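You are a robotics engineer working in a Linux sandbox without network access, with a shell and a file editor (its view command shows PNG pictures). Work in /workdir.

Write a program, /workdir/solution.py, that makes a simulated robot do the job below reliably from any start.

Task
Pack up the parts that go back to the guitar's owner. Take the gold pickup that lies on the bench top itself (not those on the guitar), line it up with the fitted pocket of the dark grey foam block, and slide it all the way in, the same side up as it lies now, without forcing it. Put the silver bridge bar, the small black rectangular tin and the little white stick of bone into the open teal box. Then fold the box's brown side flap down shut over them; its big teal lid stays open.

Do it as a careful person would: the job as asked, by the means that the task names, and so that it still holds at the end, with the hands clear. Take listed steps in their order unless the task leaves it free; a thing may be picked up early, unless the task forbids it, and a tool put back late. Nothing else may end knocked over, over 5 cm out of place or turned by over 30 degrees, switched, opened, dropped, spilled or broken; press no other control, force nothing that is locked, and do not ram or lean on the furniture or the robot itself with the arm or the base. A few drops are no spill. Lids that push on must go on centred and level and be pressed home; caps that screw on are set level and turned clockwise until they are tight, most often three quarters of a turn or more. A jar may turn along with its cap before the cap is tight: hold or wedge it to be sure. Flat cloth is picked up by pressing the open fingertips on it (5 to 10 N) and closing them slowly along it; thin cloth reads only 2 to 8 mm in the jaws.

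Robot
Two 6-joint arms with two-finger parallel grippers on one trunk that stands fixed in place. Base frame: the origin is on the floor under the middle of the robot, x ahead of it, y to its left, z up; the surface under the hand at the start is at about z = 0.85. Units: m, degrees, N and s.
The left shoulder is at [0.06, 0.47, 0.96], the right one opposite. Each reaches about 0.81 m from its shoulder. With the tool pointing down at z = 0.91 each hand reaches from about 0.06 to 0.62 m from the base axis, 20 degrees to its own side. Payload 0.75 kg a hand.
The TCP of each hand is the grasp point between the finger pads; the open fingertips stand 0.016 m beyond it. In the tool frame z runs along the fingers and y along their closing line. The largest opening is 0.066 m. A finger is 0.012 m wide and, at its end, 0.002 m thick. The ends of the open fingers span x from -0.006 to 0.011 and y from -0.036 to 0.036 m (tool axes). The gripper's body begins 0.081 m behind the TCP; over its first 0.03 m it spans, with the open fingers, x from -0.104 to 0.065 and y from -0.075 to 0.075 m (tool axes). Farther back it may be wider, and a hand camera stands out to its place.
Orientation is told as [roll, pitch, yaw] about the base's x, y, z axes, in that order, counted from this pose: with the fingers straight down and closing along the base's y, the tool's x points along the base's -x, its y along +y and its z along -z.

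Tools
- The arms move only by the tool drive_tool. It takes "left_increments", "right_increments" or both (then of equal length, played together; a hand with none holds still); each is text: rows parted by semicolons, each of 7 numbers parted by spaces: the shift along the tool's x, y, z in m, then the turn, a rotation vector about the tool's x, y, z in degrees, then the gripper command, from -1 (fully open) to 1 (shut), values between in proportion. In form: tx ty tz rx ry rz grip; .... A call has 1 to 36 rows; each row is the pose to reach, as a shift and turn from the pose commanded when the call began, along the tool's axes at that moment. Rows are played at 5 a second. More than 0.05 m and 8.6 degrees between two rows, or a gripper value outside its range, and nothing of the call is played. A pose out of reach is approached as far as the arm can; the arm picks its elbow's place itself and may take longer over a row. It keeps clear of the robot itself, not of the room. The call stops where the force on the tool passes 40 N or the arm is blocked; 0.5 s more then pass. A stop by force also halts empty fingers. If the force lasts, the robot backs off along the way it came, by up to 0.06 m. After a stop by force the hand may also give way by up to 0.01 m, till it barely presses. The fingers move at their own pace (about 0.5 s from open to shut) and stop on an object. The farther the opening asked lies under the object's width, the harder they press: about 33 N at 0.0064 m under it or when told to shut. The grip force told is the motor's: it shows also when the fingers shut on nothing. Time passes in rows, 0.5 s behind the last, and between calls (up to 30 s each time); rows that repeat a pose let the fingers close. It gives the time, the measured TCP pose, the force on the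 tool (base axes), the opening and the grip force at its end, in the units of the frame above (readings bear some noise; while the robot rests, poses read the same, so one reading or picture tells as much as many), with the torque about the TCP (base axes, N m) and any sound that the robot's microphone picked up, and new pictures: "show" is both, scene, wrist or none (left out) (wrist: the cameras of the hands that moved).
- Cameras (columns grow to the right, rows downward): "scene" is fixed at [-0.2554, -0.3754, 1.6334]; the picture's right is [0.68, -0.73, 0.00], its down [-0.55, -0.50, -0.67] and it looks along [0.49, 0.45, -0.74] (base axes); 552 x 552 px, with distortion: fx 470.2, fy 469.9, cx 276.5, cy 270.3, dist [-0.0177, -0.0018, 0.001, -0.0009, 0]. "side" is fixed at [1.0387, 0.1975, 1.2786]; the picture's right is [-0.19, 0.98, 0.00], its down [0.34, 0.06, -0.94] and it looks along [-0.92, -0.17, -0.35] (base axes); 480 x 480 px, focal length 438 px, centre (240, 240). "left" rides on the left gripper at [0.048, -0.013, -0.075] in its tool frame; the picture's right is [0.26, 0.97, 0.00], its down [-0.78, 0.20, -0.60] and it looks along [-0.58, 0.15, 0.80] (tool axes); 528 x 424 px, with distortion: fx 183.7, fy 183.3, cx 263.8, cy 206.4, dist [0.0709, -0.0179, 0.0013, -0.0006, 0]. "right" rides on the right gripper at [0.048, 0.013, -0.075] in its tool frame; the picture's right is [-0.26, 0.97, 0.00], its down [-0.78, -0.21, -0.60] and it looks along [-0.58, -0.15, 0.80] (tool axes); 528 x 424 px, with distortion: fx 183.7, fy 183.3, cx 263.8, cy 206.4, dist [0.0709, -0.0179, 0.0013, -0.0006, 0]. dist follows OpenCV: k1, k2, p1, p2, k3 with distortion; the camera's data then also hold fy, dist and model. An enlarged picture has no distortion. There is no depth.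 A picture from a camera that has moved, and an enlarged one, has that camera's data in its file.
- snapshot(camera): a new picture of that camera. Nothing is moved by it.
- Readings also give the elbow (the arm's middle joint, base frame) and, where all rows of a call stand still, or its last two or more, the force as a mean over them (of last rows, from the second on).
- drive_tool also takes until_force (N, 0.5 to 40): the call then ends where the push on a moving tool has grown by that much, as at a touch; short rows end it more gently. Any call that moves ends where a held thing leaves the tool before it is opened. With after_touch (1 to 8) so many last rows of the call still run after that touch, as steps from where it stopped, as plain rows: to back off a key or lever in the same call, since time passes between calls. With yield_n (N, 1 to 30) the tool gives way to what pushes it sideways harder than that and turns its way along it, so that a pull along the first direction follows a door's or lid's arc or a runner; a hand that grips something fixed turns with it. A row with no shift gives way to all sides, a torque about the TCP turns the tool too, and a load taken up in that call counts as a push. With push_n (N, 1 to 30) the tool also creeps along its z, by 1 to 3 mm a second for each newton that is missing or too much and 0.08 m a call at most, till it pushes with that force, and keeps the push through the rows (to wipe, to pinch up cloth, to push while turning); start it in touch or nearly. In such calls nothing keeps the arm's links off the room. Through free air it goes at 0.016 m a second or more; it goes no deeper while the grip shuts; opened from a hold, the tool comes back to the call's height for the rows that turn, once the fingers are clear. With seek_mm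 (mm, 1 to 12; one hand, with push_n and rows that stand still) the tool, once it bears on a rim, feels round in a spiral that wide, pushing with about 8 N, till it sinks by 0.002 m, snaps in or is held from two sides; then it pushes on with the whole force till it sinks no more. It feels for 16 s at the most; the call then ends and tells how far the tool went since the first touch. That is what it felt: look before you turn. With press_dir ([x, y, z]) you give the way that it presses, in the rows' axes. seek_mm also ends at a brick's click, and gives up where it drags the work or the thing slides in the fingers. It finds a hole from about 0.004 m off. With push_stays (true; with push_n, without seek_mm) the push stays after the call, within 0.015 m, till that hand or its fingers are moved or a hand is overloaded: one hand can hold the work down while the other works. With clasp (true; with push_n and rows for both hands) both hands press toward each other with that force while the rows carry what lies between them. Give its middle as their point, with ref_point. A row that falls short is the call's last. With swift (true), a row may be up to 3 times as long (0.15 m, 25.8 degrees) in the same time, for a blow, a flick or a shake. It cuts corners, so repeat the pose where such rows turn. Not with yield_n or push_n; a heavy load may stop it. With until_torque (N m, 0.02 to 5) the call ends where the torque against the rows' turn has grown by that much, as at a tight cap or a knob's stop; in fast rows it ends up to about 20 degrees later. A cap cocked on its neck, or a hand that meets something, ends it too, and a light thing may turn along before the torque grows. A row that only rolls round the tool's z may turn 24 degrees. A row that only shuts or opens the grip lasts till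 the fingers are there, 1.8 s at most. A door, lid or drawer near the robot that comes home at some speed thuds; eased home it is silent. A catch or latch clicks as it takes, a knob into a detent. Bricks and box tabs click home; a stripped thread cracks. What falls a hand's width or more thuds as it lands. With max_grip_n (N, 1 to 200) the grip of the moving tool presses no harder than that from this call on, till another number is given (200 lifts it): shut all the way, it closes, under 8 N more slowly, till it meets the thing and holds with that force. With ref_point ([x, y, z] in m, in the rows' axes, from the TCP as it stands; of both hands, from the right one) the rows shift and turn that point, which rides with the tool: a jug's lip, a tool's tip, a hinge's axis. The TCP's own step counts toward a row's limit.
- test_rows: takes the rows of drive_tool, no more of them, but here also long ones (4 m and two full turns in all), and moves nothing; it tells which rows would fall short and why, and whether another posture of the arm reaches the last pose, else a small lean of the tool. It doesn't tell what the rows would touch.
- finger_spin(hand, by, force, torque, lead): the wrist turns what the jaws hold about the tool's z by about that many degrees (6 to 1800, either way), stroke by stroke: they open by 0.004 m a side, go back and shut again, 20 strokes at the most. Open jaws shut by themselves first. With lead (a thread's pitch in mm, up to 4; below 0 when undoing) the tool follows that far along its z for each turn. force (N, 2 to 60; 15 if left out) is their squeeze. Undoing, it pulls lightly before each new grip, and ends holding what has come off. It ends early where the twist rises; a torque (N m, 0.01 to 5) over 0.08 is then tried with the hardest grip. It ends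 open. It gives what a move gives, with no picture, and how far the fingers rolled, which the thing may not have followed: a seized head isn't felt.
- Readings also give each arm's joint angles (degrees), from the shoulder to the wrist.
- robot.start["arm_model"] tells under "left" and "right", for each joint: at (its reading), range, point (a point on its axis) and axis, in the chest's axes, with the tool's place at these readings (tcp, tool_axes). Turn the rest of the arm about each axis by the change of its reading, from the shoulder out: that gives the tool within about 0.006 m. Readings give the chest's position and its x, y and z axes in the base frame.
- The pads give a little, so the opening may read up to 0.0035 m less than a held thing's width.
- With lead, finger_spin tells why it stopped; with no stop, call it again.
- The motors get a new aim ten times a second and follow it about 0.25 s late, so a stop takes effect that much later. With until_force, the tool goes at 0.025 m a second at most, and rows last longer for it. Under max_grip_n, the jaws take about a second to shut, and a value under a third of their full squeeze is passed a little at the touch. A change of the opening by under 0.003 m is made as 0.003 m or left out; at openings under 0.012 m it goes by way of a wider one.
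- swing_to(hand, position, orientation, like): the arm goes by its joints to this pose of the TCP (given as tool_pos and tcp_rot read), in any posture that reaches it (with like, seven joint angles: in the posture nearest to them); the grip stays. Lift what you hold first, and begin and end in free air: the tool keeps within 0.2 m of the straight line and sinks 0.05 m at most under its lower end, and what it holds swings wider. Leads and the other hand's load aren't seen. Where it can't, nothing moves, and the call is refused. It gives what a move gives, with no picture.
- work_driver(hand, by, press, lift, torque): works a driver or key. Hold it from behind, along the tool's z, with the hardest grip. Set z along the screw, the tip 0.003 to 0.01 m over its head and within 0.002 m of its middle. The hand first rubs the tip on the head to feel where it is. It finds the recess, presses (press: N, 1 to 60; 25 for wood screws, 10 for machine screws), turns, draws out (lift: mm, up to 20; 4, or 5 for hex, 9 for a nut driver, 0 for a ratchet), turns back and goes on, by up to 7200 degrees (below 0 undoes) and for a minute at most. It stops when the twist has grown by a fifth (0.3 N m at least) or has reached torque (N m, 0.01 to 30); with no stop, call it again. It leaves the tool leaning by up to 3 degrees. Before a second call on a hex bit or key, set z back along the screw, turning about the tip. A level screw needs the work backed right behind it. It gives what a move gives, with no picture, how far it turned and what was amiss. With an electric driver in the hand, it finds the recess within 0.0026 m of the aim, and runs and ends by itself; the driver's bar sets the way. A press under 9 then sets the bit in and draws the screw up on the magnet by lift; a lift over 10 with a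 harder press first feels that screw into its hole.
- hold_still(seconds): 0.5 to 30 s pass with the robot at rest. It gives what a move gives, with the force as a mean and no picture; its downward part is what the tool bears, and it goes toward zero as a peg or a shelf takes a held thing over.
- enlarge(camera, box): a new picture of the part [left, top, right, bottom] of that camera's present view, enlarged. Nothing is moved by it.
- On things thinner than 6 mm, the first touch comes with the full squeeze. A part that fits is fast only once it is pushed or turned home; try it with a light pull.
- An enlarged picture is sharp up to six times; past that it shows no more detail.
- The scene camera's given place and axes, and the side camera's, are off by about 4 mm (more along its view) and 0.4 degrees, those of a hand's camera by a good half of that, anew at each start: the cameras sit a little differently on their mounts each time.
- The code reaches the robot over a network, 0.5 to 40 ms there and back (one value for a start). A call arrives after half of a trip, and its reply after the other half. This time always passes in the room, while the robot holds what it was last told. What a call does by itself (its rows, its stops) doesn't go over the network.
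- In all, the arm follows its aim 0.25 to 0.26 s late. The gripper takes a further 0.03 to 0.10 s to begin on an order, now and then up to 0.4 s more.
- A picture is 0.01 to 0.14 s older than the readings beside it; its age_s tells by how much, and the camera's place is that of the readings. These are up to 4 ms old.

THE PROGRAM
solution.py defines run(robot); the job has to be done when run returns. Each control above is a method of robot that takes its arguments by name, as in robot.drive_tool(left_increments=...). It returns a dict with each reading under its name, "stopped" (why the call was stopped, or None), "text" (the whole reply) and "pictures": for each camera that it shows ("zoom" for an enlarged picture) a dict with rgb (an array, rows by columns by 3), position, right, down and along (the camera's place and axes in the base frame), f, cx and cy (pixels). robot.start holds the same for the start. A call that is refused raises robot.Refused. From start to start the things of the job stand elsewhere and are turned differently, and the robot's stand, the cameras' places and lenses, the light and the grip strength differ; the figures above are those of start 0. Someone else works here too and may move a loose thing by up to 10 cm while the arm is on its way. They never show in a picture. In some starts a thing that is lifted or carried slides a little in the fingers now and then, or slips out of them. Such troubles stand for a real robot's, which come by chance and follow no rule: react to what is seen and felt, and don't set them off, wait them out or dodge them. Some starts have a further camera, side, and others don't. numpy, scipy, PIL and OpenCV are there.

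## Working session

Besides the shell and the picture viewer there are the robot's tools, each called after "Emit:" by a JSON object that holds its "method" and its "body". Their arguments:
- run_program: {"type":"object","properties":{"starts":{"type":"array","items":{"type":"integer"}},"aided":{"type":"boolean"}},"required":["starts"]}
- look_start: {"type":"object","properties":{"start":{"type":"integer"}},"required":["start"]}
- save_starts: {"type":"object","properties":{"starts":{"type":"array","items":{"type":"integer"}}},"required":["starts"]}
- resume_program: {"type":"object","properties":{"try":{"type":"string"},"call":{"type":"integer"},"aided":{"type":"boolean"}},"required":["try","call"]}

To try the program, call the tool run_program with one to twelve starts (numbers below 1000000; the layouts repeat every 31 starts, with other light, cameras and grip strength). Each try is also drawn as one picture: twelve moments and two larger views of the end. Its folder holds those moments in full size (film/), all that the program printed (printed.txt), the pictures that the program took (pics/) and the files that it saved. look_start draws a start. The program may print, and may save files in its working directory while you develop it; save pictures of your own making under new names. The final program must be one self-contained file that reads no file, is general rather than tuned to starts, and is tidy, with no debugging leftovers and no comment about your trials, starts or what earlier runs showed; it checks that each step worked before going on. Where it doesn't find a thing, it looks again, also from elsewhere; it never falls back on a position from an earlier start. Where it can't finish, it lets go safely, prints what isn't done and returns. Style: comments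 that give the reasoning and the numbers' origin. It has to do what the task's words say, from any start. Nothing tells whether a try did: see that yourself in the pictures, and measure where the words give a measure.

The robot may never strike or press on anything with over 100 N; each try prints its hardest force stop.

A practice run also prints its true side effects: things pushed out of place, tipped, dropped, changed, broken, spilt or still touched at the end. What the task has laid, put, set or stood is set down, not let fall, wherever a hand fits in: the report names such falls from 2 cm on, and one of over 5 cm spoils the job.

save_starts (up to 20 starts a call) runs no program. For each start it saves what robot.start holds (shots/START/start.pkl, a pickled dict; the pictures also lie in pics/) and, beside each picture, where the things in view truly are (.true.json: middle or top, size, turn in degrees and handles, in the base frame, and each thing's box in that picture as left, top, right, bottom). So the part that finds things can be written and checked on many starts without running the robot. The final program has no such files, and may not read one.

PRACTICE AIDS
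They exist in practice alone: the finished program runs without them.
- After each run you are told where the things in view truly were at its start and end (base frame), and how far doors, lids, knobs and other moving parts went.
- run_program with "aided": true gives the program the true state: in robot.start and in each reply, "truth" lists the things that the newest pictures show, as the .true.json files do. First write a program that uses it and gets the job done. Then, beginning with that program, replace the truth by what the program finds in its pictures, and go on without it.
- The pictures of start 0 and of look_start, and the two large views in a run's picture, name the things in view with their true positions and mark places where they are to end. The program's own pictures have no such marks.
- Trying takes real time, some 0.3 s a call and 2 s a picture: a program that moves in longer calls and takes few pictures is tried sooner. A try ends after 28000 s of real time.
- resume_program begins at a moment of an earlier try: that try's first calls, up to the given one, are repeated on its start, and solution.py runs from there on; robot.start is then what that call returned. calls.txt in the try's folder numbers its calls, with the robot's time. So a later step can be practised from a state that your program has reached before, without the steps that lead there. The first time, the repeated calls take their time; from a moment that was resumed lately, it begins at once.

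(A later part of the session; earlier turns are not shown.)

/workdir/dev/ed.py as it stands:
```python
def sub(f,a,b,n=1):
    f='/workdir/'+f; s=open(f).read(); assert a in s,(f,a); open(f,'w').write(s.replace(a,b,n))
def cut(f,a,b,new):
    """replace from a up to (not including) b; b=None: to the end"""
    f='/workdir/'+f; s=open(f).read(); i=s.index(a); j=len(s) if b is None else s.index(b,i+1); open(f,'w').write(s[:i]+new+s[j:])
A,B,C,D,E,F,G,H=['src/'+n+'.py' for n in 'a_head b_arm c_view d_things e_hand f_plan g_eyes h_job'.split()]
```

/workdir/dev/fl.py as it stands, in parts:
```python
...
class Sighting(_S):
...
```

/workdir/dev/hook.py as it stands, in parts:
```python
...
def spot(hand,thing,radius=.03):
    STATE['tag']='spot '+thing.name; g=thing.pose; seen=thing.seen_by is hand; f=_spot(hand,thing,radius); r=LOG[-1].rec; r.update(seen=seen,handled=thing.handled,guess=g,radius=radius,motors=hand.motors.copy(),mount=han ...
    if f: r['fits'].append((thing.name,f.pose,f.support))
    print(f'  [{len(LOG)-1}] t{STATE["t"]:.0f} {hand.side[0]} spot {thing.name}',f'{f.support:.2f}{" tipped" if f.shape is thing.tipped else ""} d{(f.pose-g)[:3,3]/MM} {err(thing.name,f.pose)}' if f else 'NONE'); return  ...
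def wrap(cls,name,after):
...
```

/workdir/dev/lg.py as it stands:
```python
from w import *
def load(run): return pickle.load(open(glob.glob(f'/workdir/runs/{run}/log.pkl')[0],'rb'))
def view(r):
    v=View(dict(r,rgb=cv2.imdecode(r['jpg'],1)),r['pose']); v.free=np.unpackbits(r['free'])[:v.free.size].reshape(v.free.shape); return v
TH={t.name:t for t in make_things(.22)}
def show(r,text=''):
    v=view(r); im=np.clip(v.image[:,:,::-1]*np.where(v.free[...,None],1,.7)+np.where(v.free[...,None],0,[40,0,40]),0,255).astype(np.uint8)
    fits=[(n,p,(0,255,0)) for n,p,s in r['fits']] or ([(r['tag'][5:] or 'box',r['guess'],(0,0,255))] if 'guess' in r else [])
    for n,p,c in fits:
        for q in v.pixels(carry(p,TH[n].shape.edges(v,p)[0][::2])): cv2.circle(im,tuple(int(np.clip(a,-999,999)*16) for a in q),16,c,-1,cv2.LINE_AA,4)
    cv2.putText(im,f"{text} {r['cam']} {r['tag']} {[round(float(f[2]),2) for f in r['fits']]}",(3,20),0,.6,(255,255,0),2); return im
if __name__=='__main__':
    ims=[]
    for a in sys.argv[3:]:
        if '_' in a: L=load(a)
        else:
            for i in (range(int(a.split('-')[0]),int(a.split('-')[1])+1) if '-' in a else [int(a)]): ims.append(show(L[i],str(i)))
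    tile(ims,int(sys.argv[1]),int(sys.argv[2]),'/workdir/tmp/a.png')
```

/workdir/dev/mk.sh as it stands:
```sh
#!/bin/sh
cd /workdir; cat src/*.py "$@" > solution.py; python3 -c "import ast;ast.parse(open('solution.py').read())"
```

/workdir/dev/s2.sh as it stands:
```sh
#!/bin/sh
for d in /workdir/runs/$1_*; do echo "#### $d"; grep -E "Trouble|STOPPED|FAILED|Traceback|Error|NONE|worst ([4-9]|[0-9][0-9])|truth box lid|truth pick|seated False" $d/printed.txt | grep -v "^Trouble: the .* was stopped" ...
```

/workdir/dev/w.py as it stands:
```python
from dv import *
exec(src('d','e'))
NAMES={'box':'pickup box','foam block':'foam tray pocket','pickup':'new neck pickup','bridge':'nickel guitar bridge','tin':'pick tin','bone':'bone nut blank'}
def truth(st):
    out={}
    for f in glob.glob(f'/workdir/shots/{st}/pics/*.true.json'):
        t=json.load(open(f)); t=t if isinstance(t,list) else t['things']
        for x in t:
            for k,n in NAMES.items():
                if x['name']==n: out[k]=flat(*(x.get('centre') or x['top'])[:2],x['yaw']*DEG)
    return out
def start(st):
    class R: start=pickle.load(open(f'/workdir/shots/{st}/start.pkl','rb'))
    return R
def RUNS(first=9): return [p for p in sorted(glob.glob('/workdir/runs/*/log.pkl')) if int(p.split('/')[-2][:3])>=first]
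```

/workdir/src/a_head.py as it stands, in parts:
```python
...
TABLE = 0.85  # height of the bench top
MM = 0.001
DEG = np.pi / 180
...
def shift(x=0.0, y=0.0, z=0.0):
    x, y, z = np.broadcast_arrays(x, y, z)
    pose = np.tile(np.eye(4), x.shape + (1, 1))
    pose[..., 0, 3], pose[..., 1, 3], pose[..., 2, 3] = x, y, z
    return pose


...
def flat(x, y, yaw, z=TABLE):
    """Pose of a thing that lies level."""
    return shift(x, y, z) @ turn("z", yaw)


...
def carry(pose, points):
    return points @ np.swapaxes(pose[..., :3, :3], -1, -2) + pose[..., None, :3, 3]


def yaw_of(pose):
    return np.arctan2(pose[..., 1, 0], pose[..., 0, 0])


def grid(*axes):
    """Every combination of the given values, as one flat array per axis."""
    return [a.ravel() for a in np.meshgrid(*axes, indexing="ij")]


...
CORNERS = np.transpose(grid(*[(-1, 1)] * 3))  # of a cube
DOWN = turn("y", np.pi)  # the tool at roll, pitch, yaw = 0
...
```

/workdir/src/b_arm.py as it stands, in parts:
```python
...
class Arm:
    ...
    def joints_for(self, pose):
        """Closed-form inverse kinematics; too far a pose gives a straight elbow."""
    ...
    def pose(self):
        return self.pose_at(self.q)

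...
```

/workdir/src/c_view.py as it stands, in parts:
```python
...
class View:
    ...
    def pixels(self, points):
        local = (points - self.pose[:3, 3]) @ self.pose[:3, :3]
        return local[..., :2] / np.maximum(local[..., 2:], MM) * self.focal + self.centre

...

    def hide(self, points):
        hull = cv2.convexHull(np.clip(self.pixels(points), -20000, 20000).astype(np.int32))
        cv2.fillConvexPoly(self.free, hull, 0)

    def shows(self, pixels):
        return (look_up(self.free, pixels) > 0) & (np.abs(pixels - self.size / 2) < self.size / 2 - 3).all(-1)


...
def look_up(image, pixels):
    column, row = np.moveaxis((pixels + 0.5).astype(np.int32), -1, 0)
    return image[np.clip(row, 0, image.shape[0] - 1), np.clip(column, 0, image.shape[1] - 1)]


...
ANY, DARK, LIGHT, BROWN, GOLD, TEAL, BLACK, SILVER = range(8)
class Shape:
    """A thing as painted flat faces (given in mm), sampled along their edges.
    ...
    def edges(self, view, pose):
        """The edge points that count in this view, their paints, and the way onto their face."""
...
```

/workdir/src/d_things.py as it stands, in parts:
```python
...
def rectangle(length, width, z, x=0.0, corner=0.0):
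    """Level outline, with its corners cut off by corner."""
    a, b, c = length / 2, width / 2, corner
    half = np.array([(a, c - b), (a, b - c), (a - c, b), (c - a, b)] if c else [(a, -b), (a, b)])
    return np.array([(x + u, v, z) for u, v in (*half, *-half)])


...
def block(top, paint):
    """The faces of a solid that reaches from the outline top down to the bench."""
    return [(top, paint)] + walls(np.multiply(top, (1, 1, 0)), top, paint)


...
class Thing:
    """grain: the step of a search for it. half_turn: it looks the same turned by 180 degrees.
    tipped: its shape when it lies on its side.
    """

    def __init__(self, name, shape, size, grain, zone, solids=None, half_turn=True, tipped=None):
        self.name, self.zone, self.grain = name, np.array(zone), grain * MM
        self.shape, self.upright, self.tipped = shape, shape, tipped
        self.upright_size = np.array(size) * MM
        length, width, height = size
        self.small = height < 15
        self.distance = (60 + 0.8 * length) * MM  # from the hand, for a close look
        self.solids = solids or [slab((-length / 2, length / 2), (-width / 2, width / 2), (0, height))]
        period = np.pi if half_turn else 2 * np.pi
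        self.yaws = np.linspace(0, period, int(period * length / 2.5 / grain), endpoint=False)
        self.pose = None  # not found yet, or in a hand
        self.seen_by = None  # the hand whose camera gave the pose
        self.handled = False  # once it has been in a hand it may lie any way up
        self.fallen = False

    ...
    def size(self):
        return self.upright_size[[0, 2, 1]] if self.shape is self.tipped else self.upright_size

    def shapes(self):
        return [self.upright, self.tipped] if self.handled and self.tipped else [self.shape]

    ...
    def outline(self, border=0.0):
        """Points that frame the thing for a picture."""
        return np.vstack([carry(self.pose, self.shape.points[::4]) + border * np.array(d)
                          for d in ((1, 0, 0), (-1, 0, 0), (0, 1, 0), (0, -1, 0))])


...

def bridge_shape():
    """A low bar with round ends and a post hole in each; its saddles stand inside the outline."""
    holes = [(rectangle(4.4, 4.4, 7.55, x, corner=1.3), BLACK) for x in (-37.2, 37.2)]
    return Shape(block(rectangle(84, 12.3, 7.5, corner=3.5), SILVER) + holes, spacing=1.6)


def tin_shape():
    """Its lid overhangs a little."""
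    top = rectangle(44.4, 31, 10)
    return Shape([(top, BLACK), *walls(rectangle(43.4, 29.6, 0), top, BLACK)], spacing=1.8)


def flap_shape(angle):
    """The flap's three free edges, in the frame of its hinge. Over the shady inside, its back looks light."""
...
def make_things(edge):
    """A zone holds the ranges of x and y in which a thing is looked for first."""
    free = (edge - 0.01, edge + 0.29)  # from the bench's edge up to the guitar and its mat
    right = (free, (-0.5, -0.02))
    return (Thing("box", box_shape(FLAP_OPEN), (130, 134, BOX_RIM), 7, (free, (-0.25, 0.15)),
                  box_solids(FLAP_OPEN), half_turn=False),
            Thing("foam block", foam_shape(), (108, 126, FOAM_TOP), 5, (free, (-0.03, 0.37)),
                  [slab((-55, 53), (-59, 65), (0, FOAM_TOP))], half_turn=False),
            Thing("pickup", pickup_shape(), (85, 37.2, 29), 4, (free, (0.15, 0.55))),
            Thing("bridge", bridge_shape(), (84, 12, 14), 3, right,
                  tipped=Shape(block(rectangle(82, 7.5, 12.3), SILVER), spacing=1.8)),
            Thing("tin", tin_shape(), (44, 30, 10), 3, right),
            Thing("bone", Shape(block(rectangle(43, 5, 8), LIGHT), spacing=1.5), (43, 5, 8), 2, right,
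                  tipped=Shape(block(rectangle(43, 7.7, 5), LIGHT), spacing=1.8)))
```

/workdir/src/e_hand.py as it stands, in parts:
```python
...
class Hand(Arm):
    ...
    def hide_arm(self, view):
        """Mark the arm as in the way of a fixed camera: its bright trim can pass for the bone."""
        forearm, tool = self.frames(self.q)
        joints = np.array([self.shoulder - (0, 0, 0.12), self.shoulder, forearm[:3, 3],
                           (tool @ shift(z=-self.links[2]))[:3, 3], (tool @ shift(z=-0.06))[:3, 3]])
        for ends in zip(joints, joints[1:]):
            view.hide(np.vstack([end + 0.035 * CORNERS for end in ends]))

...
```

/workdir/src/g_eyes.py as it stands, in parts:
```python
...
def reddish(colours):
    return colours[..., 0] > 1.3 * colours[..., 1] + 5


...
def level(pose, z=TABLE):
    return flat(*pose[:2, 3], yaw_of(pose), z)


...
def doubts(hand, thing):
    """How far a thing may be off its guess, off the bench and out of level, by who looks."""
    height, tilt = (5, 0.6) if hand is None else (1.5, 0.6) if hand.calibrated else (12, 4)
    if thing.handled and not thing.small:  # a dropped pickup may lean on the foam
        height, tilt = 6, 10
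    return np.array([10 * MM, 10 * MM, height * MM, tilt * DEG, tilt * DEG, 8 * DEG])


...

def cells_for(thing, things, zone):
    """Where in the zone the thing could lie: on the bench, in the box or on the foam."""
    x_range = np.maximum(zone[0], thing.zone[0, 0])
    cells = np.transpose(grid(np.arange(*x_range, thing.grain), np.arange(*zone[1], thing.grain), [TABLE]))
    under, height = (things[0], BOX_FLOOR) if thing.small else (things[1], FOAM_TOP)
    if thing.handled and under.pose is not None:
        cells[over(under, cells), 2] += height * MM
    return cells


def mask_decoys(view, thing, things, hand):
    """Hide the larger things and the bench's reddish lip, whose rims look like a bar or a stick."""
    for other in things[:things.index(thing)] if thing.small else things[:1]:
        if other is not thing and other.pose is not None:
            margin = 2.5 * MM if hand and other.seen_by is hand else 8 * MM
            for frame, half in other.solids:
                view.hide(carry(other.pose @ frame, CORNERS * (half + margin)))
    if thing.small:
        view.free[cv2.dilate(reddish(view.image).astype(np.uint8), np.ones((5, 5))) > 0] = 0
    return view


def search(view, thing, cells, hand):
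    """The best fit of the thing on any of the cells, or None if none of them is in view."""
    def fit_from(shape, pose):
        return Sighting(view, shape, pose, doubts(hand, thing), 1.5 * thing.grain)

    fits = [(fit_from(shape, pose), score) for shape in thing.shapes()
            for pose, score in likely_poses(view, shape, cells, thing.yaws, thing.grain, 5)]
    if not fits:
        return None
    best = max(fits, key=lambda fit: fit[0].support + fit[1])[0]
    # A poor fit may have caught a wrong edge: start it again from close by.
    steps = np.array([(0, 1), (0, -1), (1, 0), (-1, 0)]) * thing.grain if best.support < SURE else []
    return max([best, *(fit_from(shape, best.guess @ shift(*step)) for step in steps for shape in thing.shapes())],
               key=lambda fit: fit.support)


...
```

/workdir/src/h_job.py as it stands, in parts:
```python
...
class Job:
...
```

```bash
cd /workdir && sed -n '/== prepare \[.bridge/,$p' runs/014_start27/printed.txt | grep -v "^ *$" | cut -c1-120 | head -56; echo; grep -B4 -A2 STOPPED runs/014_start18/printed.txt | cut -c1-130;  grep -B4 -A1 STOPPED runs/014_start27/printed.txt | cut -c1-130
```

```text
== prepare ['bridge'] t 88.4 cpu 18
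  [29] t99 r spot box 0.93 d[ 7.6 -0.1 -0. ] err [-1.9 -2.4 -0. ] yaw 1.1
  calib [ 0.2 -0.   0.1 -0.4 -0.3 -0.4 -0.   0. ] worst 0.2
  [30] t102 r spot box 0.81 d[ 2.  -1.6 -0.7] err [ 2.4 -3.3 -0.7] yaw 1.6
  calib [ 0.3 -0.8  0.8 -0.1 -0.1 -0.1  0.5  0.2] worst 2.1
  [31] t107 r spot box 0.81 d[0.7 0.5 2. ] err [-3.5 -4.1  2. ] yaw 1.4
  calib [ 0.3 -0.7  0.8 -0.1 -0.3 -0.   0.6  0.2] worst 1.8
  [32] t110 r spot box 0.95 d[ 2.4 -0.6  0.7] err [-0.5 -3.6  0.7] yaw 1.0
  calib [ 0.2 -0.7  0.8 -0.1 -0.5  1.   0.1  0.3] worst 2.1
  [33] t114 r spot bridge NONE
  [34] t114 r spot bridge NONE
  [35] t117 r spot bridge NONE
  [36] sweep right bridge err [283.2  41.8   0. ] yaw -68.0
  [37] t124 r spot bridge 0.81 d[  5.6 -11.7   1.6] err [288.8  30.1   1.6] yaw -67.3
  calib [ 0.1 -0.7  0.8 -0.1 -0.5  1.   0.1  0.3] worst 0.1
  [38] t127 r spot bridge 0.80 d[ 0.3 -1.7  2.1] err [290.3  27.6   2.1] yaw -67.8
  calib [ 0.1 -0.6  0.7 -0.1 -0.5  1.   0.   0.2] worst 0.9
  [39] t132 r spot bridge 0.96 d[0.4 0.3 1. ] err [291.   29.6   1. ] yaw -68.4
  calib [ 0.1 -0.7  0.8 -0.1 -0.6  0.9  0.1  0.2] worst 1.5
== prepare ['tin'] t 131.6 cpu 24
  [40] t134 r spot tin 0.84 d[50.6  8.   0.4] err [117.1  13.4   0.4] yaw 3.1
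  calib [-0.  -0.7  0.8 -0.1 -0.6  0.9  0.1  0.2] worst 0.0
  [41] t138 r spot tin 0.86 d[ 6.4 38.1 -0.1] err [124.   50.4  -0.1] yaw 3.1
  calib [-0.   0.3 -0.2 -0.3 -0.5 -5.7  1.6 -2.5] worst 20.2
  calib [ 0.1 -0.7  0.8 -0.1 -0.6  0.9  0.1  0.2] worst 0.0
  [42] t143 r spot tin 0.79 d[-1.6 -0.8 -1.2] err [122.2  50.3  -1.2] yaw 3.3
  calib [ 0.1 -0.5  0.6 -0.2 -0.5  0.5 -0.1  0.1] worst 1.3
  [43] t145 r spot tin 0.83 d[-1.7 -0.1 -1. ] err [121.7  50.5  -1. ] yaw 3.6
  calib [ 0.1 -0.4  0.4 -0.2 -0.5  0.4 -0.1  1. ] worst 1.6
== prepare ['bone'] t 145.4 cpu 26
  [44] t148 r spot bone 0.84 d[-9.6 -7.5  0.1] err [-1.1  0.   0.1] yaw 0.9
  calib [ 0.1 -0.4  0.4 -0.2 -0.5  0.4 -0.1  1. ] worst 0.0
  [45] t151 r spot bone 0.93 d[ 0.4  0.4 -0.3] err [-0.7  0.6 -0.3] yaw 1.0
  calib [ 0.1 -0.4  0.4 -0.2 -0.5  0.4 -0.1  0.9] worst 0.4
  [46] t156 r spot bone 0.95 d[ 1.  -1.1 -0.3] err [ 0.3 -0.9 -0.3] yaw 1.1
  calib [ 0.1 -0.3  0.2 -0.1 -0.5  0.3 -0.2  0.7] worst 0.9
== pack ['bridge'] t 156.2 cpu 27
  [47] t160 r spot bridge 0.78 d[1.7 0.2 1.1] err [292.5  29.6   1.1] yaw -67.5
  [48] t165 r spot bridge 0.90 d[  1.  -29.1   0.7] err [293.5   0.5   0.7] yaw -63.7
Trouble: the bridge is not where it was.
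  [49] t168 r spot bridge 0.79 d[0.3 0.6 0.6] err [293.8   1.1   0.6] yaw -63.6
  [50] t170 r spot bridge 0.82 d[ -2.3 -28.9   0.2] err [291.5 -27.8   0.2] yaw -62.5
Trouble: the bridge is not where it was.
  [51] t172 r spot bridge 0.74 d[1.3 0.3 1.5] err [292.8 -27.5   1.5] yaw -62.4
  [52] t180 r spot bridge 0.86 d[-0.7 -0.7  0.5] err [292.1 -28.2   0.5] yaw -61.5
  [53] t183 r spot bridge 0.81 d[-8.   0.4  2.8] err [284.1 -27.8   2.8] yaw -67.4
Trouble: the bridge is not where it was.
  [54] t186 r spot bridge 0.77 d[ 12.3 -29.7   0.6] err [296.4 -57.6   0.6] yaw 89.8
  [55] t195 r spot bridge 0.79 d[ 28.3 -27.2   0.6] err [324.6 -84.7   0.6] yaw 0.4
Trouble: the bridge is not where it was.
  [56] t197 r spot bridge 0.81 d[-19.1  24.4   1. ] err [305.5 -60.3   1. ] yaw -51.3
  [57] t201 r spot bridge 0.87 d[0.1 0.2 0.4] err [305.6 -60.1   0.4] yaw -51.8
  [58] t203 r spot bridge 0.73 d[ 0.1 -0.6  1.5] err [305.7 -60.8   1.5] yaw -51.7
  touch miss [ -2.9  -0.5 -13. ] F [11.4, 2.9, 26.9]
Trouble: the fingers landed on something at the bridge.
  [59] t214 r spot bridge 0.82 d[0.9 0.5 1.8] err [306.5 -60.3   1.8] yaw -50.9

  [67] flap 126.5 126.0 box err [-10.3  -4.1   0. ] yaw -0.6
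  grip 0.0
  [68] t302 l spot box 0.83 d[ 0.9 -0.5  2.3] err [-9.4 -4.6  2.3] yaw -0.6
  contact move miss [ -0.7  -0.8 -10.4] F [11.3, -16.9, 14.4]
   STOPPED stopped in row 2 (left hand): the force on the tool passed its limit at 40 N (the readings are from after the stop); th
Trouble: the left arm was stopped (stopped in row 2 (left hand): the force on the tool passed its limit at 40 N (the readings are 
   STOPPED stopped in row 3 (left hand): the force on the tool passed its limit at 40 N (the readings are from after the stop); th
Trouble: the left arm was stopped (stopped in row 3 (left hand): the force on the tool passed its limit at 40 N (the readings are 
   truth box flap -0.0
  [112] t460 r spot tin 0.81 d[ 1.6 25.8  2.5] err [137.  204.3   2.5] yaw 3.6
Trouble: the tin is not where it was.
== FAILED
== pack ['bone'] t 461.6 cpu 50
   STOPPED stopped in row 9 (right hand): the force on the tool passed its limit at 40 N (the readings are from after the stop); t
Trouble: the right arm was stopped (stopped in row 9 (right hand): the force on the tool passed its limit at 40 N (the readings ar
```

```bash
cd /workdir && grep sweep runs/014_start27/printed.txt | head -8 | cut -c1-100; rm -f tmp/a.png; python3 dev/lg.py 4 330 014_start27 5 6 33 36 37 39 40 43 && cp tmp/a.png tmp/b.png; rm tmp/a.png; python3 dev/lg.py 4 330 014_start20 44 45 46 47 48 49 51 54
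```

```text
  [2] sweep scene box NONE
  [3] sweep side box err [-14.  -2.   0.] yaw 0.1
  [4] sweep scene foam block err [0.6 1.3 0. ] yaw -0.3
  [5] sweep scene pickup err [5.6 7.3 0. ] yaw -0.8
  [6] sweep scene bridge err [159.6 -67.    0. ] yaw -71.3
  [7] sweep scene tin err [66.4  5.5  0. ] yaw 26.4
  [8] sweep scene bone err [8.5 7.6 0. ] yaw -2.0
  [36] sweep right bridge err [283.2  41.8   0. ] yaw -68.0
```

View /workdir/tmp/b.png

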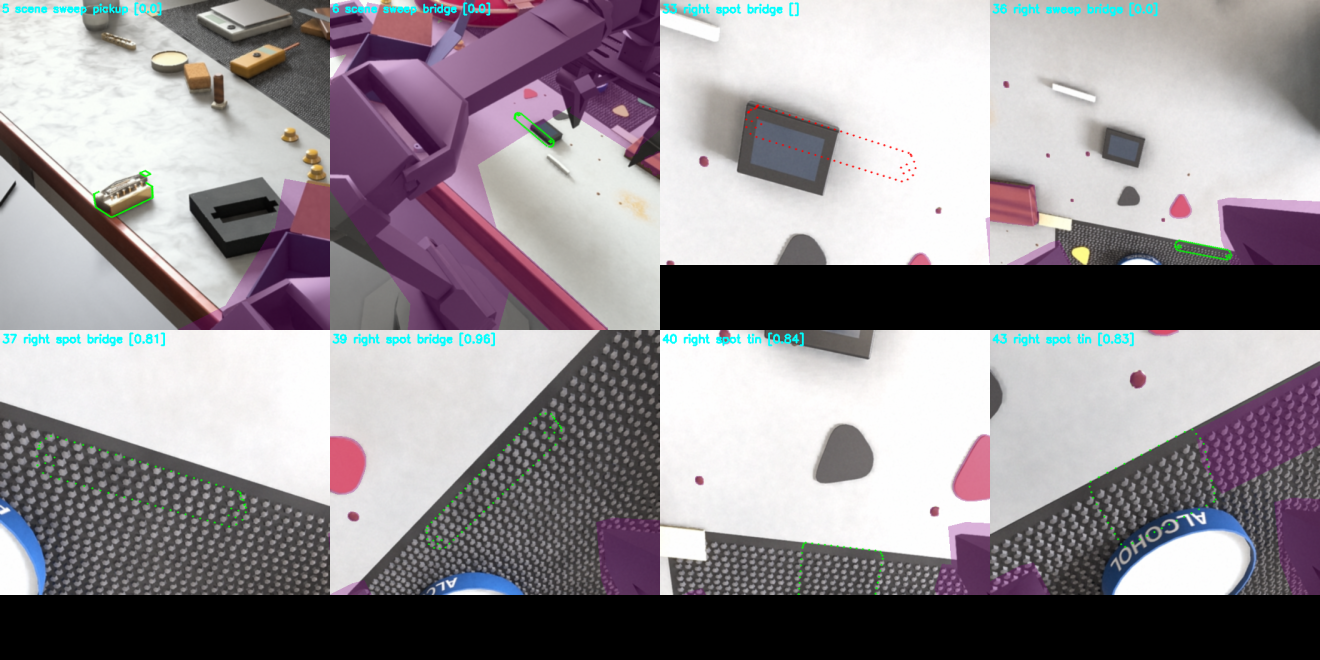

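View /workdir/tmp/a.png

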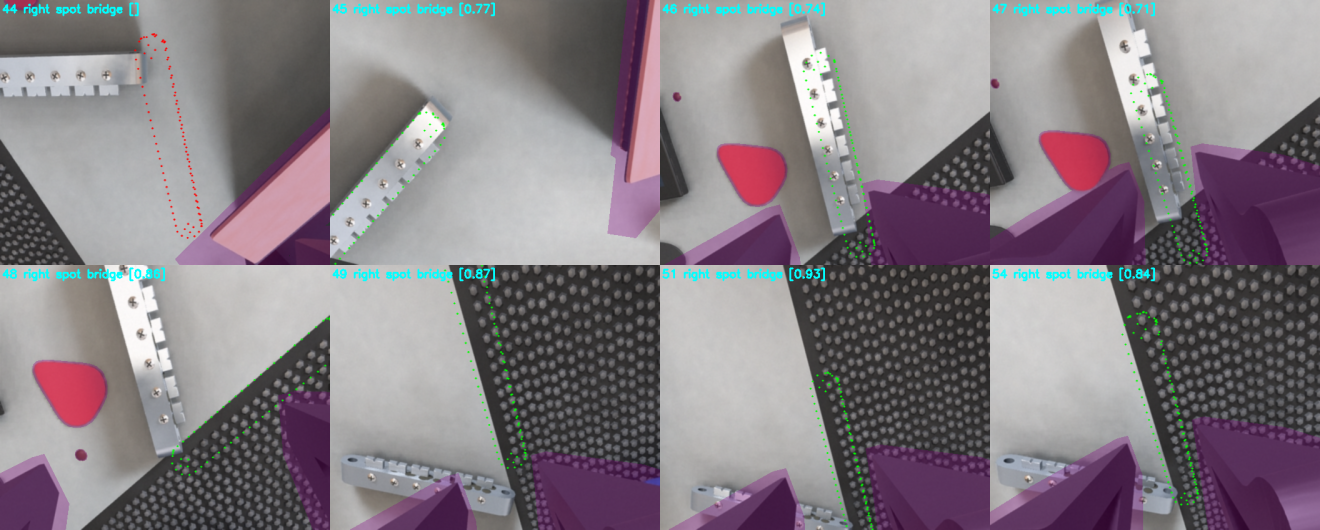

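```bash
cd /workdir && cat > dev/mat.py <<'E'
from lg import *
exec(src('f','g','h'))
ims=[]
for st in range(31):
    R=start(st); j=Job(R); v=j.cameras[0].plain; edge=j.box.zone[0,0]+.01; T=truth(st)
    x=np.arange(edge+.25,edge+.4,MM); px=v.pixels(np.transpose(grid(x,np.arange(-.3,-.15,.005),[TABLE]))); g=np.median(look_up(v.image,px).mean(-1).reshape(len(x),-1),1)
    m=x[np.argmin(np.diff(g))]
    out=[]
    for xx,yy,zz in((.25,1.05,.25),(.2,1.35,.25),(.06,1.5,.25),(.27,.8,.3)):
        v.free[:]=1
        for h in(j.left,j.right): h.motors=h.joints_for(shift(xx,yy*h.shoulder[1],TABLE+zz)@DOWN); h.hide_arm(v)
        out.append(''.join('.' if v.shows(v.pixels(carry(T[t.name],t.shape.points))).mean()>.8 else t.name[:2][-1].upper() for t in j.things))
    print(st,'cam',(v.pose[:3,3]*100).round(),f'edge {edge:.3f} mat {(m-edge)/MM:.0f}',len(j.cameras),*out)
E
python3 dev/mat.py; grep -E "Trouble|UNDONE|== |seated" runs/011_start3/printed.txt | cut -c1-100 | head -16
```

```text
0 cam [-26. -38. 163.] edge 0.224 mat 329 2 ...... ...... ...... ......
1 cam [ 84.  10. 169.] edge 0.228 mat 326 2 ...... ...... ...... ......
2 cam [ 92.  18. 160.] edge 0.280 mat 321 2 ...... ...... ...... ......
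3 cam [100.   5. 198.] edge 0.226 mat 324 2 ...... ...... ...... ......
4 cam [ 90.  -8. 161.] edge 0.222 mat 317 2 ...... ...... ...... ......
5 cam [ 93.  25. 157.] edge 0.224 mat 323 2 ...... ...... ...... ......
6 cam [ 98. -29. 156.] edge 0.266 mat 324 2 ...... ...... ...... ......
7 cam [ 76.  34. 173.] edge 0.268 mat 329 2 ...... ...... ...... ......
8 cam [ 75. -48. 168.] edge 0.270 mat 323 2 ...... ...... ...... ......
9 cam [ 87. -32. 154.] edge 0.224 mat 319 2 ...... ...... ...... ......
10 cam [-20. -36. 171.] edge 0.224 mat 324 2 ...... ...... ...... ......
11 cam [ 75. -40. 174.] edge 0.268 mat 324 2 ...... ...... ...... ......
12 cam [ 74. -55. 165.] edge 0.218 mat 329 2 ...... ...... ...... ......
13 cam [ 99. -46. 200.] edge 0.276 mat 326 2 ...... ...... ...... ......
14 cam [ 74.  56. 157.] edge 0.274 mat 323 2 ...... ...... ...... ......
15 cam [125.  23. 180.] edge 0.240 mat 322 2 ...... ...... ...... ......
16 cam [ 72.  31. 181.] edge 0.224 mat 322 2 ...... ...... ...... ......
17 cam [ 66. -28. 173.] edge 0.270 mat 321 2 ...... ...... ...... ......
18 cam [ 95.  27. 158.] edge 0.214 mat 328 2 ...... ...... ...... ......
19 cam [100.  19. 196.] edge 0.214 mat 324 2 ...... ...... ...... ......
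20 cam [ 95.  -3. 166.] edge 0.208 mat 334 2 ...... ...... ...... ......
21 cam [ 66.  50. 174.] edge 0.266 mat 320 2 ...... ...... ...... ......
22 cam [ 81.  -5. 176.] edge 0.268 mat 320 2 ...... ...... ...... ......
23 cam [121. -51. 165.] edge 0.220 mat 324 2 ...... ...... ...... ......
24 cam [ 66.  40. 166.] edge 0.226 mat 326 2 ...... ...... ...... ......
25 cam [ 66.  29. 168.] edge 0.224 mat 325 2 ...... ...... ...... ......
26 cam [ 93.  -3. 162.] edge 0.220 mat 324 2 ...... ...... ...... ......
27 cam [-21. -65. 151.] edge 0.214 mat 313 2 O..R.. OO.RI. O..RIO O..RI.
28 cam [ 84.  -1. 175.] edge 0.260 mat 321 2 ...... ...... ...... ......
29 cam [ 92. -37. 197.] edge 0.228 mat 327 2 ...... ...... ...... ......
30 cam [102.  24. 166.] edge 0.220 mat 322 2 ...... ...... ...... ......
== wake [] t 0 cpu 1
== survey [] t 9.8 cpu 1
== seat_pickup [] t 9.8 cpu 17
Trouble: the foam block is not to be seen.
Trouble: the left arm was stopped (stopped in row 5 (left hand): the held thing left the tool; the c
  [56] seated False 0.00 h 4.2 ([0.85, 0.879], 0)
Trouble: the left arm was stopped (stopped in row 1 (left hand): the held thing left the tool; the c
  [62] seated False 0.00 h 4.3 ([0.85, 0.879], 0)
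Trouble: the left arm was stopped (stopped in row 11 (left hand): the held thing left the tool; the 
  [87] seated False 0.00 h 4.1 ([0.85, 0.879], 0)
Trouble: the left arm was stopped (stopped in row 6 (left hand): the held thing left the tool; the c
  [92] seated False 0.00 h 4.4 ([0.85, 0.879], 0)
  [103] seated True 0.93 h 4.3 ([0.854, 0.884], 0)
== find_parts [] t 382.5 cpu 116
== pack ['bridge'] t 408.8 cpu 120
== pack ['tin'] t 437.0 cpu 121
```

```bash
cd /workdir && cat > dev/tb.py <<'E'
from lg import *
exec(src('f','g'))
L=pickle.load(open('/workdir/runs/014_start20/log.pkl','rb')); ims=[]
for i,z in((44,12.3),(46,12.3),(48,12.3),(46,6),(49,0)):
    r=L[i]; v=view(r); P=shift(2*MM,-2.3*MM)@r['truth']['bridge']
    u,w=np.meshgrid(np.arange(-55,55,.1),np.arange(14,-14,-.1))
    pts=np.stack([u,w,0*u+z],-1) if z else np.stack([u,0*u-7,w+6],-1)
    px=v.pixels(carry(P,pts.reshape(-1,3)*MM)).reshape(*u.shape,2).astype(np.float32)
    im=cv2.remap(v.image,px,None,cv2.INTER_LINEAR).astype(np.uint8)[...,::-1].copy()
    for k in range(0,1100,50): cv2.line(im,(k,0),(k,12 if k%100==50 else 6),(0,0,255))
    for k in range(40,280,50): cv2.line(im,(0,k),(15,k),(0,0,255))
    ims.append(im[20:260])
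cv2.imwrite('/workdir/tmp/a.png',cv2.vconcat(ims[:3]+ims[4:]))
E
python3 dev/tb.py
```

```text
(no output)
```

View /workdir/tmp/a.png

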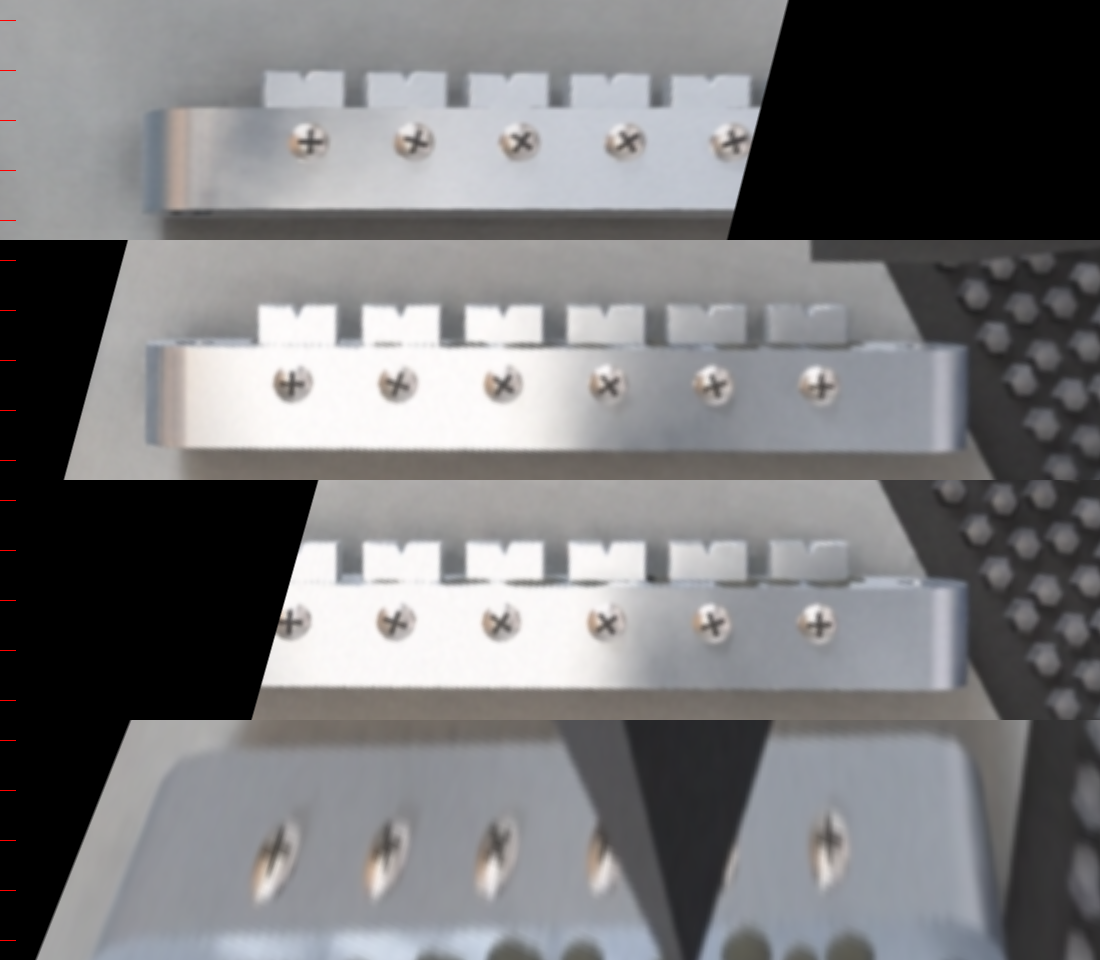

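```bash
cd /workdir && cat > dev/neg.py <<'E'
# false finds: look for each small thing in views where it is hidden
from lg import *
exec(src('f','g'))
from multiprocessing import Pool
class Fake:
    def __init__(s,c,v,things): s.calibrated,s.v,s.things=c,v,things
    def look(s,p): return s.v
def job(a):
    run,step=a; L=pickle.load(open(run,'rb')); out=[]; edge=L[0]['edge']
    for i,r in enumerate(L):
        if r['cam']!='right' or not(r['tag'].startswith('spot') or r['tag'].startswith('sweep')) or (i%step and r['tag'][:4]=='spot'): continue
        for n in('bridge','tin','bone'):
            things=make_things(edge); th={t.name:t for t in things}; t=th[n]; v=view(r); hand=Fake(True,v,things)
            if any(o.name not in r['truth'] for o in things): continue
            for o in things:
                o.pose=r['truth'][o.name]
                fs=[f[1] for q in L[:i+1] if q['cam']==r['cam'] for f in q['fits'] if f[0]==o.name and np.linalg.norm((f[1]-o.pose)[:2,3])<.02]
                if fs: o.pose=level(fs[-1]); o.seen_by=hand
            if v.shows(v.pixels(t.outline(.008))).mean()>0: continue
            e=v.pose[:3,3]; d=v.pose[:3,:3]@np.r_[(v.size/2-v.centre)/v.focal,1]; c=e+d*(TABLE-e[2])/d[2]
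            t.pose=flat(c[0],c[1],0); t.seen_by=None; t.handled=i%2==0
            f=spot(hand,t,.08)
            out.append((run.split('/')[-2],i,n,f and round(f.support,2),f and f.pose,np.packbits(v.free),f and f.shape is not t.upright))
    return out
if __name__=='__main__':
    R=sum(Pool(2).map(job,[(r,int(sys.argv[2])) for r in RUNS(int(sys.argv[1])) if len(sys.argv)<4 or any(r.split('/')[-2].endswith('start'+k) for k in sys.argv[3:])],1),[])
    bad=[r for r in R if r[3]]; print(len(R),'tests',len(bad),'false')
    for n in('bridge','tin','bone'): print(n,sorted(r[3] for r in bad if r[2]==n))
    ims=[]; bad.sort(key=lambda r:-r[3])
    for run,i,n,s,p,free,tipped in bad[::max(1,len(bad)//20)][:20]:
        r=pickle.load(open(f'/workdir/runs/{run}/log.pkl','rb'))[i]; v=view(r); im=v.image.copy(); im[np.unpackbits(free)[:v.free.size].reshape(v.free.shape)==0]*=(1,.6,1); im=im.astype(np.uint8)[...,::-1].copy()
        t={t.name:t for t in make_things(.22)}[n]
        for q in v.pixels(carry(p,t.shape.edges(v,p)[0])): cv2.circle(im,tuple(map(int,q)),2,(0,255,0),-1)
        im=cv2.resize(im,(240,193)); cv2.putText(im,f'{run[1:3]}/{run[9:]} {i} {n} {s}{" T"*tipped}',(2,12),0,.42,(255,255,0),1); ims.append(im)
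    ims+=[np.zeros((193,240,3),np.uint8)]*(-len(ims)%5 or 5*(not ims)); cv2.imwrite('/workdir/tmp/a.png',cv2.vconcat([cv2.hconcat(ims[k:k+5]) for k in range(0,len(ims),5)]))
E
cd dev && python3 - <<'E'
from ed import *
sub(C,'''    def hide(self, points):''','''    def bench_x(self):
        """For each pixel, the x at which its ray meets the bench top."""
        u, v = np.meshgrid(*((np.arange(n) - c) / self.focal for n, c in zip(self.size, self.centre)))
        x, _, z = np.tensordot(self.pose[:3, :3], [u, v, np.ones_like(u)], 1)
        return self.pose[0, 3] + x * (TABLE - self.pose[2, 3]) / np.minimum(z, -1e-6)

    def hide(self, points):''')
cut(G,'def cells_for','    cells = np.tr','''def cells_for(thing, things, zone):
    """Where in the zone the thing could lie: on the bench, in the box or on the foam."""
    x_range = np.clip(zone[0], *thing.zone[0] + (0, 0.04))
''')
cut(G,'def mask_decoys','def search','''def mask_decoys(view, thing, things, hand):
    """Hide what has rims like a bar or a stick: the other things, the bench's lip and the studded mat."""
    for other in things if thing.small else things[:1]:
        confirmed = hand and other.seen_by is hand
        if other.pose is not None and other is not thing and (confirmed or things.index(other) < things.index(thing)):
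            for frame, half in other.solids:
                view.hide(carry(other.pose @ frame, CORNERS * (half + (2.5 if confirmed else 8) * MM)))
    if thing.small:
        grey, behind = view.image.mean(-1), thing.zone[0, 1]
        mat = (view.bench_x() > behind) & (grey < 0.5 * np.percentile(grey, 90))
        stud = 3 * MM * view.focal / (view.pose[2, 3] - TABLE)  # in pixels
        for decoy, border in ((reddish(view.image), 2), (mat, int(stud) + 2)):
            view.free[cv2.dilate(decoy.astype(np.uint8), np.ones((2 * border + 1,) * 2)) > 0] = 0
    return view


''')
sub(D,'tipped: its shape when it lies on its side.','tipped: its shapes when it lies on a side.')
sub(D,'half_turn=True, tipped=None','half_turn=True, tipped=()')
sub(D,'if self.shape is self.tipped else','if self.shape in self.tipped else')
sub(D,'[self.upright, self.tipped] if self.handled and self.tipped else [self.shape]','[self.upright, *self.tipped] if self.handled and self.tipped else [self.shape]')
sub(D,'tipped=Shape(block(rectangle(82, 7.5, 12.3), SILVER), spacing=1.8)),','tipped=[tipped_bridge_shape(side) for side in (1, -1)]),')
sub(D,'tipped=Shape(block(rectangle(43, 7.7, 5), LIGHT), spacing=1.8)))','tipped=[Shape(block(rectangle(43, 7.7, 5), LIGHT), spacing=1.8)]))')
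sub(D,'def tin_shape():','''def tipped_bridge_shape(side):
    """On its flank, with the row of saddles sticking out toward that side."""
    body, saddles = rectangle(82, 10.2, 12) - (0, 1.9 * side, 0), rectangle(59, 3.8, 9) + (0, 5.1 * side, 0)
    return Shape(block(body, SILVER) + [(saddles, SILVER)], spacing=1.6)


def tin_shape():''')
sub('dev/hook.py','f.shape is thing.tipped','f.shape in thing.tipped')
E
cd /workdir; time OMP_NUM_THREADS=1 python3 dev/neg.py 13 3
```

```text
330 tests 2 false
bridge []
tin []
bone [np.float64(0.56), np.float64(0.62)]
real	2m53.994s
user	5m35.079s
sys	0m3.095s
```

View /workdir/tmp/a.png

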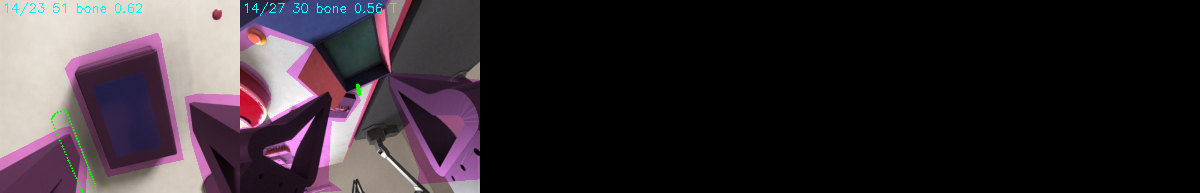

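```bash
cd /workdir && cat > dev/bt.py <<'E'
from lg import *
exec(src('f','g'))
from multiprocessing import Pool
class Fake:
    def __init__(s,c,v,things): s.calibrated,s.v,s.things=c,v,things
    def look(s,p): return s.v
def bs(h,c=3.5,L=84,W=12.3):
    holes = [(rectangle(4.4, 4.4, h+.05, x, corner=1.3), BLACK) for x in (-37.2, 37.2)]
    return Shape(block(rectangle(L, W, h, corner=c), SILVER) + holes, spacing=1.6)
V=[bs(7.5),bs(9,3.5,83,12),bs(10,3.5,83,12),bs(10,3,82.5,11.6)]
def job(run):
    L=pickle.load(open(run,'rb')); out=[]
    for i,r in enumerate(L):
        if r['tag']!='spot bridge' or not r['fits'] or run.split('/')[-2][4:]=='start27' or 'start20' in run and i>43: continue
        v=view(r); p=r['fits'][0][1]; z=TABLE+.003*(p[2,3]>.8 and r['handled'] and np.linalg.norm((p-r['truth']['box'])[:2,3])<.06)
        fs=[Sighting(v,s,level(p,z),np.array([.01,.01,.004,.6*DEG,.6*DEG,8*DEG]),.003) for s in V]
        out.append([(f.support,(f.pose[2,3]-z)/MM) for f in fs])
    return out
R=np.array(sum(Pool(2).map(job,RUNS(12),1),[])); print(R.shape,'support mean',R[...,0].mean(0).round(3),'p10',np.percentile(R[...,0],10,0).round(2),'z',R[...,1].mean(0).round(2),R[...,1].std(0).round(2))
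L=pickle.load(open('/workdir/runs/014_start20/log.pkl','rb'))
for i in range(44,54):
    r=L[i]; v=view(r); th=make_things(L[0]['edge']); t=th[3]; t.handled=True; t.pose=r['guess'] if i<46 else shift(.004,-.004)@r['truth']['bridge']; th[0].pose=r['truth']['box']
    f=spot(Fake(True,v,th),t,r['radius']); print(i,f and (round(f.support,2),t.shape in t.tipped,((f.pose-r['truth']['bridge'])[:3,3]/MM).round(1),round((yaw_of(f.pose)-yaw_of(r['truth']['bridge']))/DEG)))
E
OMP_NUM_THREADS=1 python3 dev/bt.py; grep -n "" runs/014_start20/calls.txt | awk -F: '$1>88 && $1<102' | cut -c1-100
```

```text
(170, 4, 2) support mean [0.89 0.9  0.9  0.88] p10 [0.71 0.77 0.76 0.75] z [1.36 1.9  0.8  2.23] [2.8  2.72 2.32 2.62]
44 None
45 (np.float64(0.75), True, array([ 3.2, -4.9,  0. ]), 180)
46 (np.float64(0.79), True, array([-8.6,  1.9,  2. ]), 180)
47 (np.float64(0.69), False, array([-19.1,   8.4,  -0. ]), 181)
48 (np.float64(0.72), True, array([ 7.9, -7.6,  1.9]), 180)
49 (np.float64(0.72), True, array([ 4.6, -2.5,  0.5]), 184)
50 None
51 None
52 None
53 (np.float64(0.63), False, array([ 1.5, -4.7,  0.3]), 184)
89:89 159.6 s drive_tool
90:90 159.7 s enlarge
91:91 162.9 s drive_tool
92:92 163.0 s enlarge
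93:93 164.2 s drive_tool
94:94 166.4 s drive_tool
95:95 166.4 s enlarge
96:96 168.5 s drive_tool
97:97 168.5 s enlarge
98:98 169.9 s drive_tool
99:99 171.1 s drive_tool
100:100 172.2 s drive_tool
101:101 173.8 s drive_tool
```

```bash
cd /workdir/dev && python3 - <<'E'
from ed import *
cut(D,'def bridge_shape','def tin_shape','''def bridge_shape():
    """A low bar with round ends and a post hole in each; its saddles stand inside the outline."""
    holes = [(rectangle(4.4, 4.4, 10.05, x, corner=1.3), BLACK) for x in (-37.2, 37.2)]
    return Shape(block(rectangle(83, 12, 10, corner=3.5), SILVER) + holes, spacing=1.6)


def tipped_bridge_shape(side):
    """On its flank, with its six saddles sticking out toward that side."""
    saddles = [(rectangle(7.9, 3.8, 9, x) + (0, 5.1 * side, 0), SILVER) for x in np.linspace(-25.5, 25.5, 6)]
    return Shape(block(rectangle(82.5, 10.2, 11.5) - (0, 1.9 * side, 0), SILVER) + saddles, spacing=1.6)


''')
E
cd /workdir; sed -i 's/^R=np.array(sum/#R=np.array(sum/' dev/bt.py; cat >> dev/bt.py <<'E'
    P=shift(.002,-.0023)@r['truth']['bridge']
    print('    ',[[round(Sighting(v,s,P@shift(d*MM),doubts(Fake(True,v,th),t),.0045).support,2) for d in(-10,0,10)] for s in t.shapes()])
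E
OMP_NUM_THREADS=1 python3 dev/bt.py | sed 's/np.float64//g'
```

```text
44 None
     [[(0.31), (0.53), (0.37)], [(0.39), (0.75), (0.57)], [(0.36), (0.43), (0.33)]]
45 ((0.8), True, array([ 3.4, -5.1,  1. ]), 180)
     [[(0.44), (0.72), (0.45)], [(0.57), (0.96), (0.59)], [(0.47), (0.54), (0.41)]]
46 ((0.9), True, array([ 1.7, -4. ,  0.5]), 180)
     [[(0.58), (0.55), (0.68)], [(0.73), (0.9), (0.81)], [(0.66), (0.63), (0.75)]]
47 ((0.65), True, array([-5.8, -0.2,  1.1]), 180)
     [[(0.44), (0.43), (0.51)], [(0.62), (0.7), (0.65)], [(0.7), (0.57), (0.56)]]
48 ((0.76), True, array([ 3.5, -5.1,  1.7]), 180)
     [[(0.64), (0.59), (0.58)], [(0.75), (0.83), (0.77)], [(0.69), (0.61), (0.66)]]
49 ((0.66), False, array([ 1.5, -5.2,  0.4]), 3)
     [[(0.47), (0.66), (0.35)], [(0.53), (0.53), (0.32)], [(0.42), (0.53), (0.35)]]
50 None
     [[(0.28), (0.5), (0.29)], [(0.4), (0.43), (0.22)], [(0.35), (0.31), (0.22)]]
51 None
     [[(0.21), (0.31), (0.32)], [(0.19), (0.28), (0.19)], [(0.19), (0.25), (0.17)]]
52 None
     [[(0.41), (0.45), (0.15)], [(0.35), (0.42), (0.32)], [(0.35), (0.47), (0.39)]]
53 ((0.69), False, array([ 2.4, -4.9,  1.2]), 1)
     [[(0.47), (0.7), (0.37)], [(0.41), (0.59), (0.48)], [(0.47), (0.55), (0.4)]]
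```

```bash
cd /workdir && dev/mk.sh dev/hook.py && python3 -c "import solution"; dev/s2.sh 014 100 6 | grep -v "start2[07]" | grep -A3 -E "####" | grep -v "^--" | grep -B1 -v "####" | head -50
```

```text
#### /workdir/runs/014_start16
  calib [ 0.  -0.1 -0.2 -0.2  0.4  2.3  0.6 -0.9] worst 4.2
  [44] t176 r spot box NONE
#### /workdir/runs/014_start18
  [5] sweep scene bridge NONE
  [54] t227 r spot bone NONE
Trouble: the bone is not where it was.
#### /workdir/runs/014_start23
  calib [ 0.2 -0.3  0.1 -2.2  2.3  0.7  0.1 -0. ] worst 7.0
  [16] t57 l spot pickup NONE
  calib [-0.2 -0.2  0.3  1.6  2.3 -5.  -0.2  0.6] worst 4.6
#### /workdir/runs/014_start24
  calib [ 0.  -0.8  1.1  1.1  0.5 -0.8  0.6 -2.1] worst 5.0
  calib [ 0.  -1.2  1.9  1.4  0.3 -0.7  1.1 -2.7] worst 6.2
  [2] sweep scene box NONE
#### /workdir/runs/014_start28
  calib [-0.1 -0.5  0.1 -2.8  0.   3.1  0.5  0. ] worst 5.4
  [43] t168 r spot bridge NONE
Trouble: the bridge is not where it was.
--
#### /workdir/runs/014_start30
  [48] t196 r spot tin NONE
Trouble: the tin is not where it was.
  [49] t199 r spot tin NONE
```

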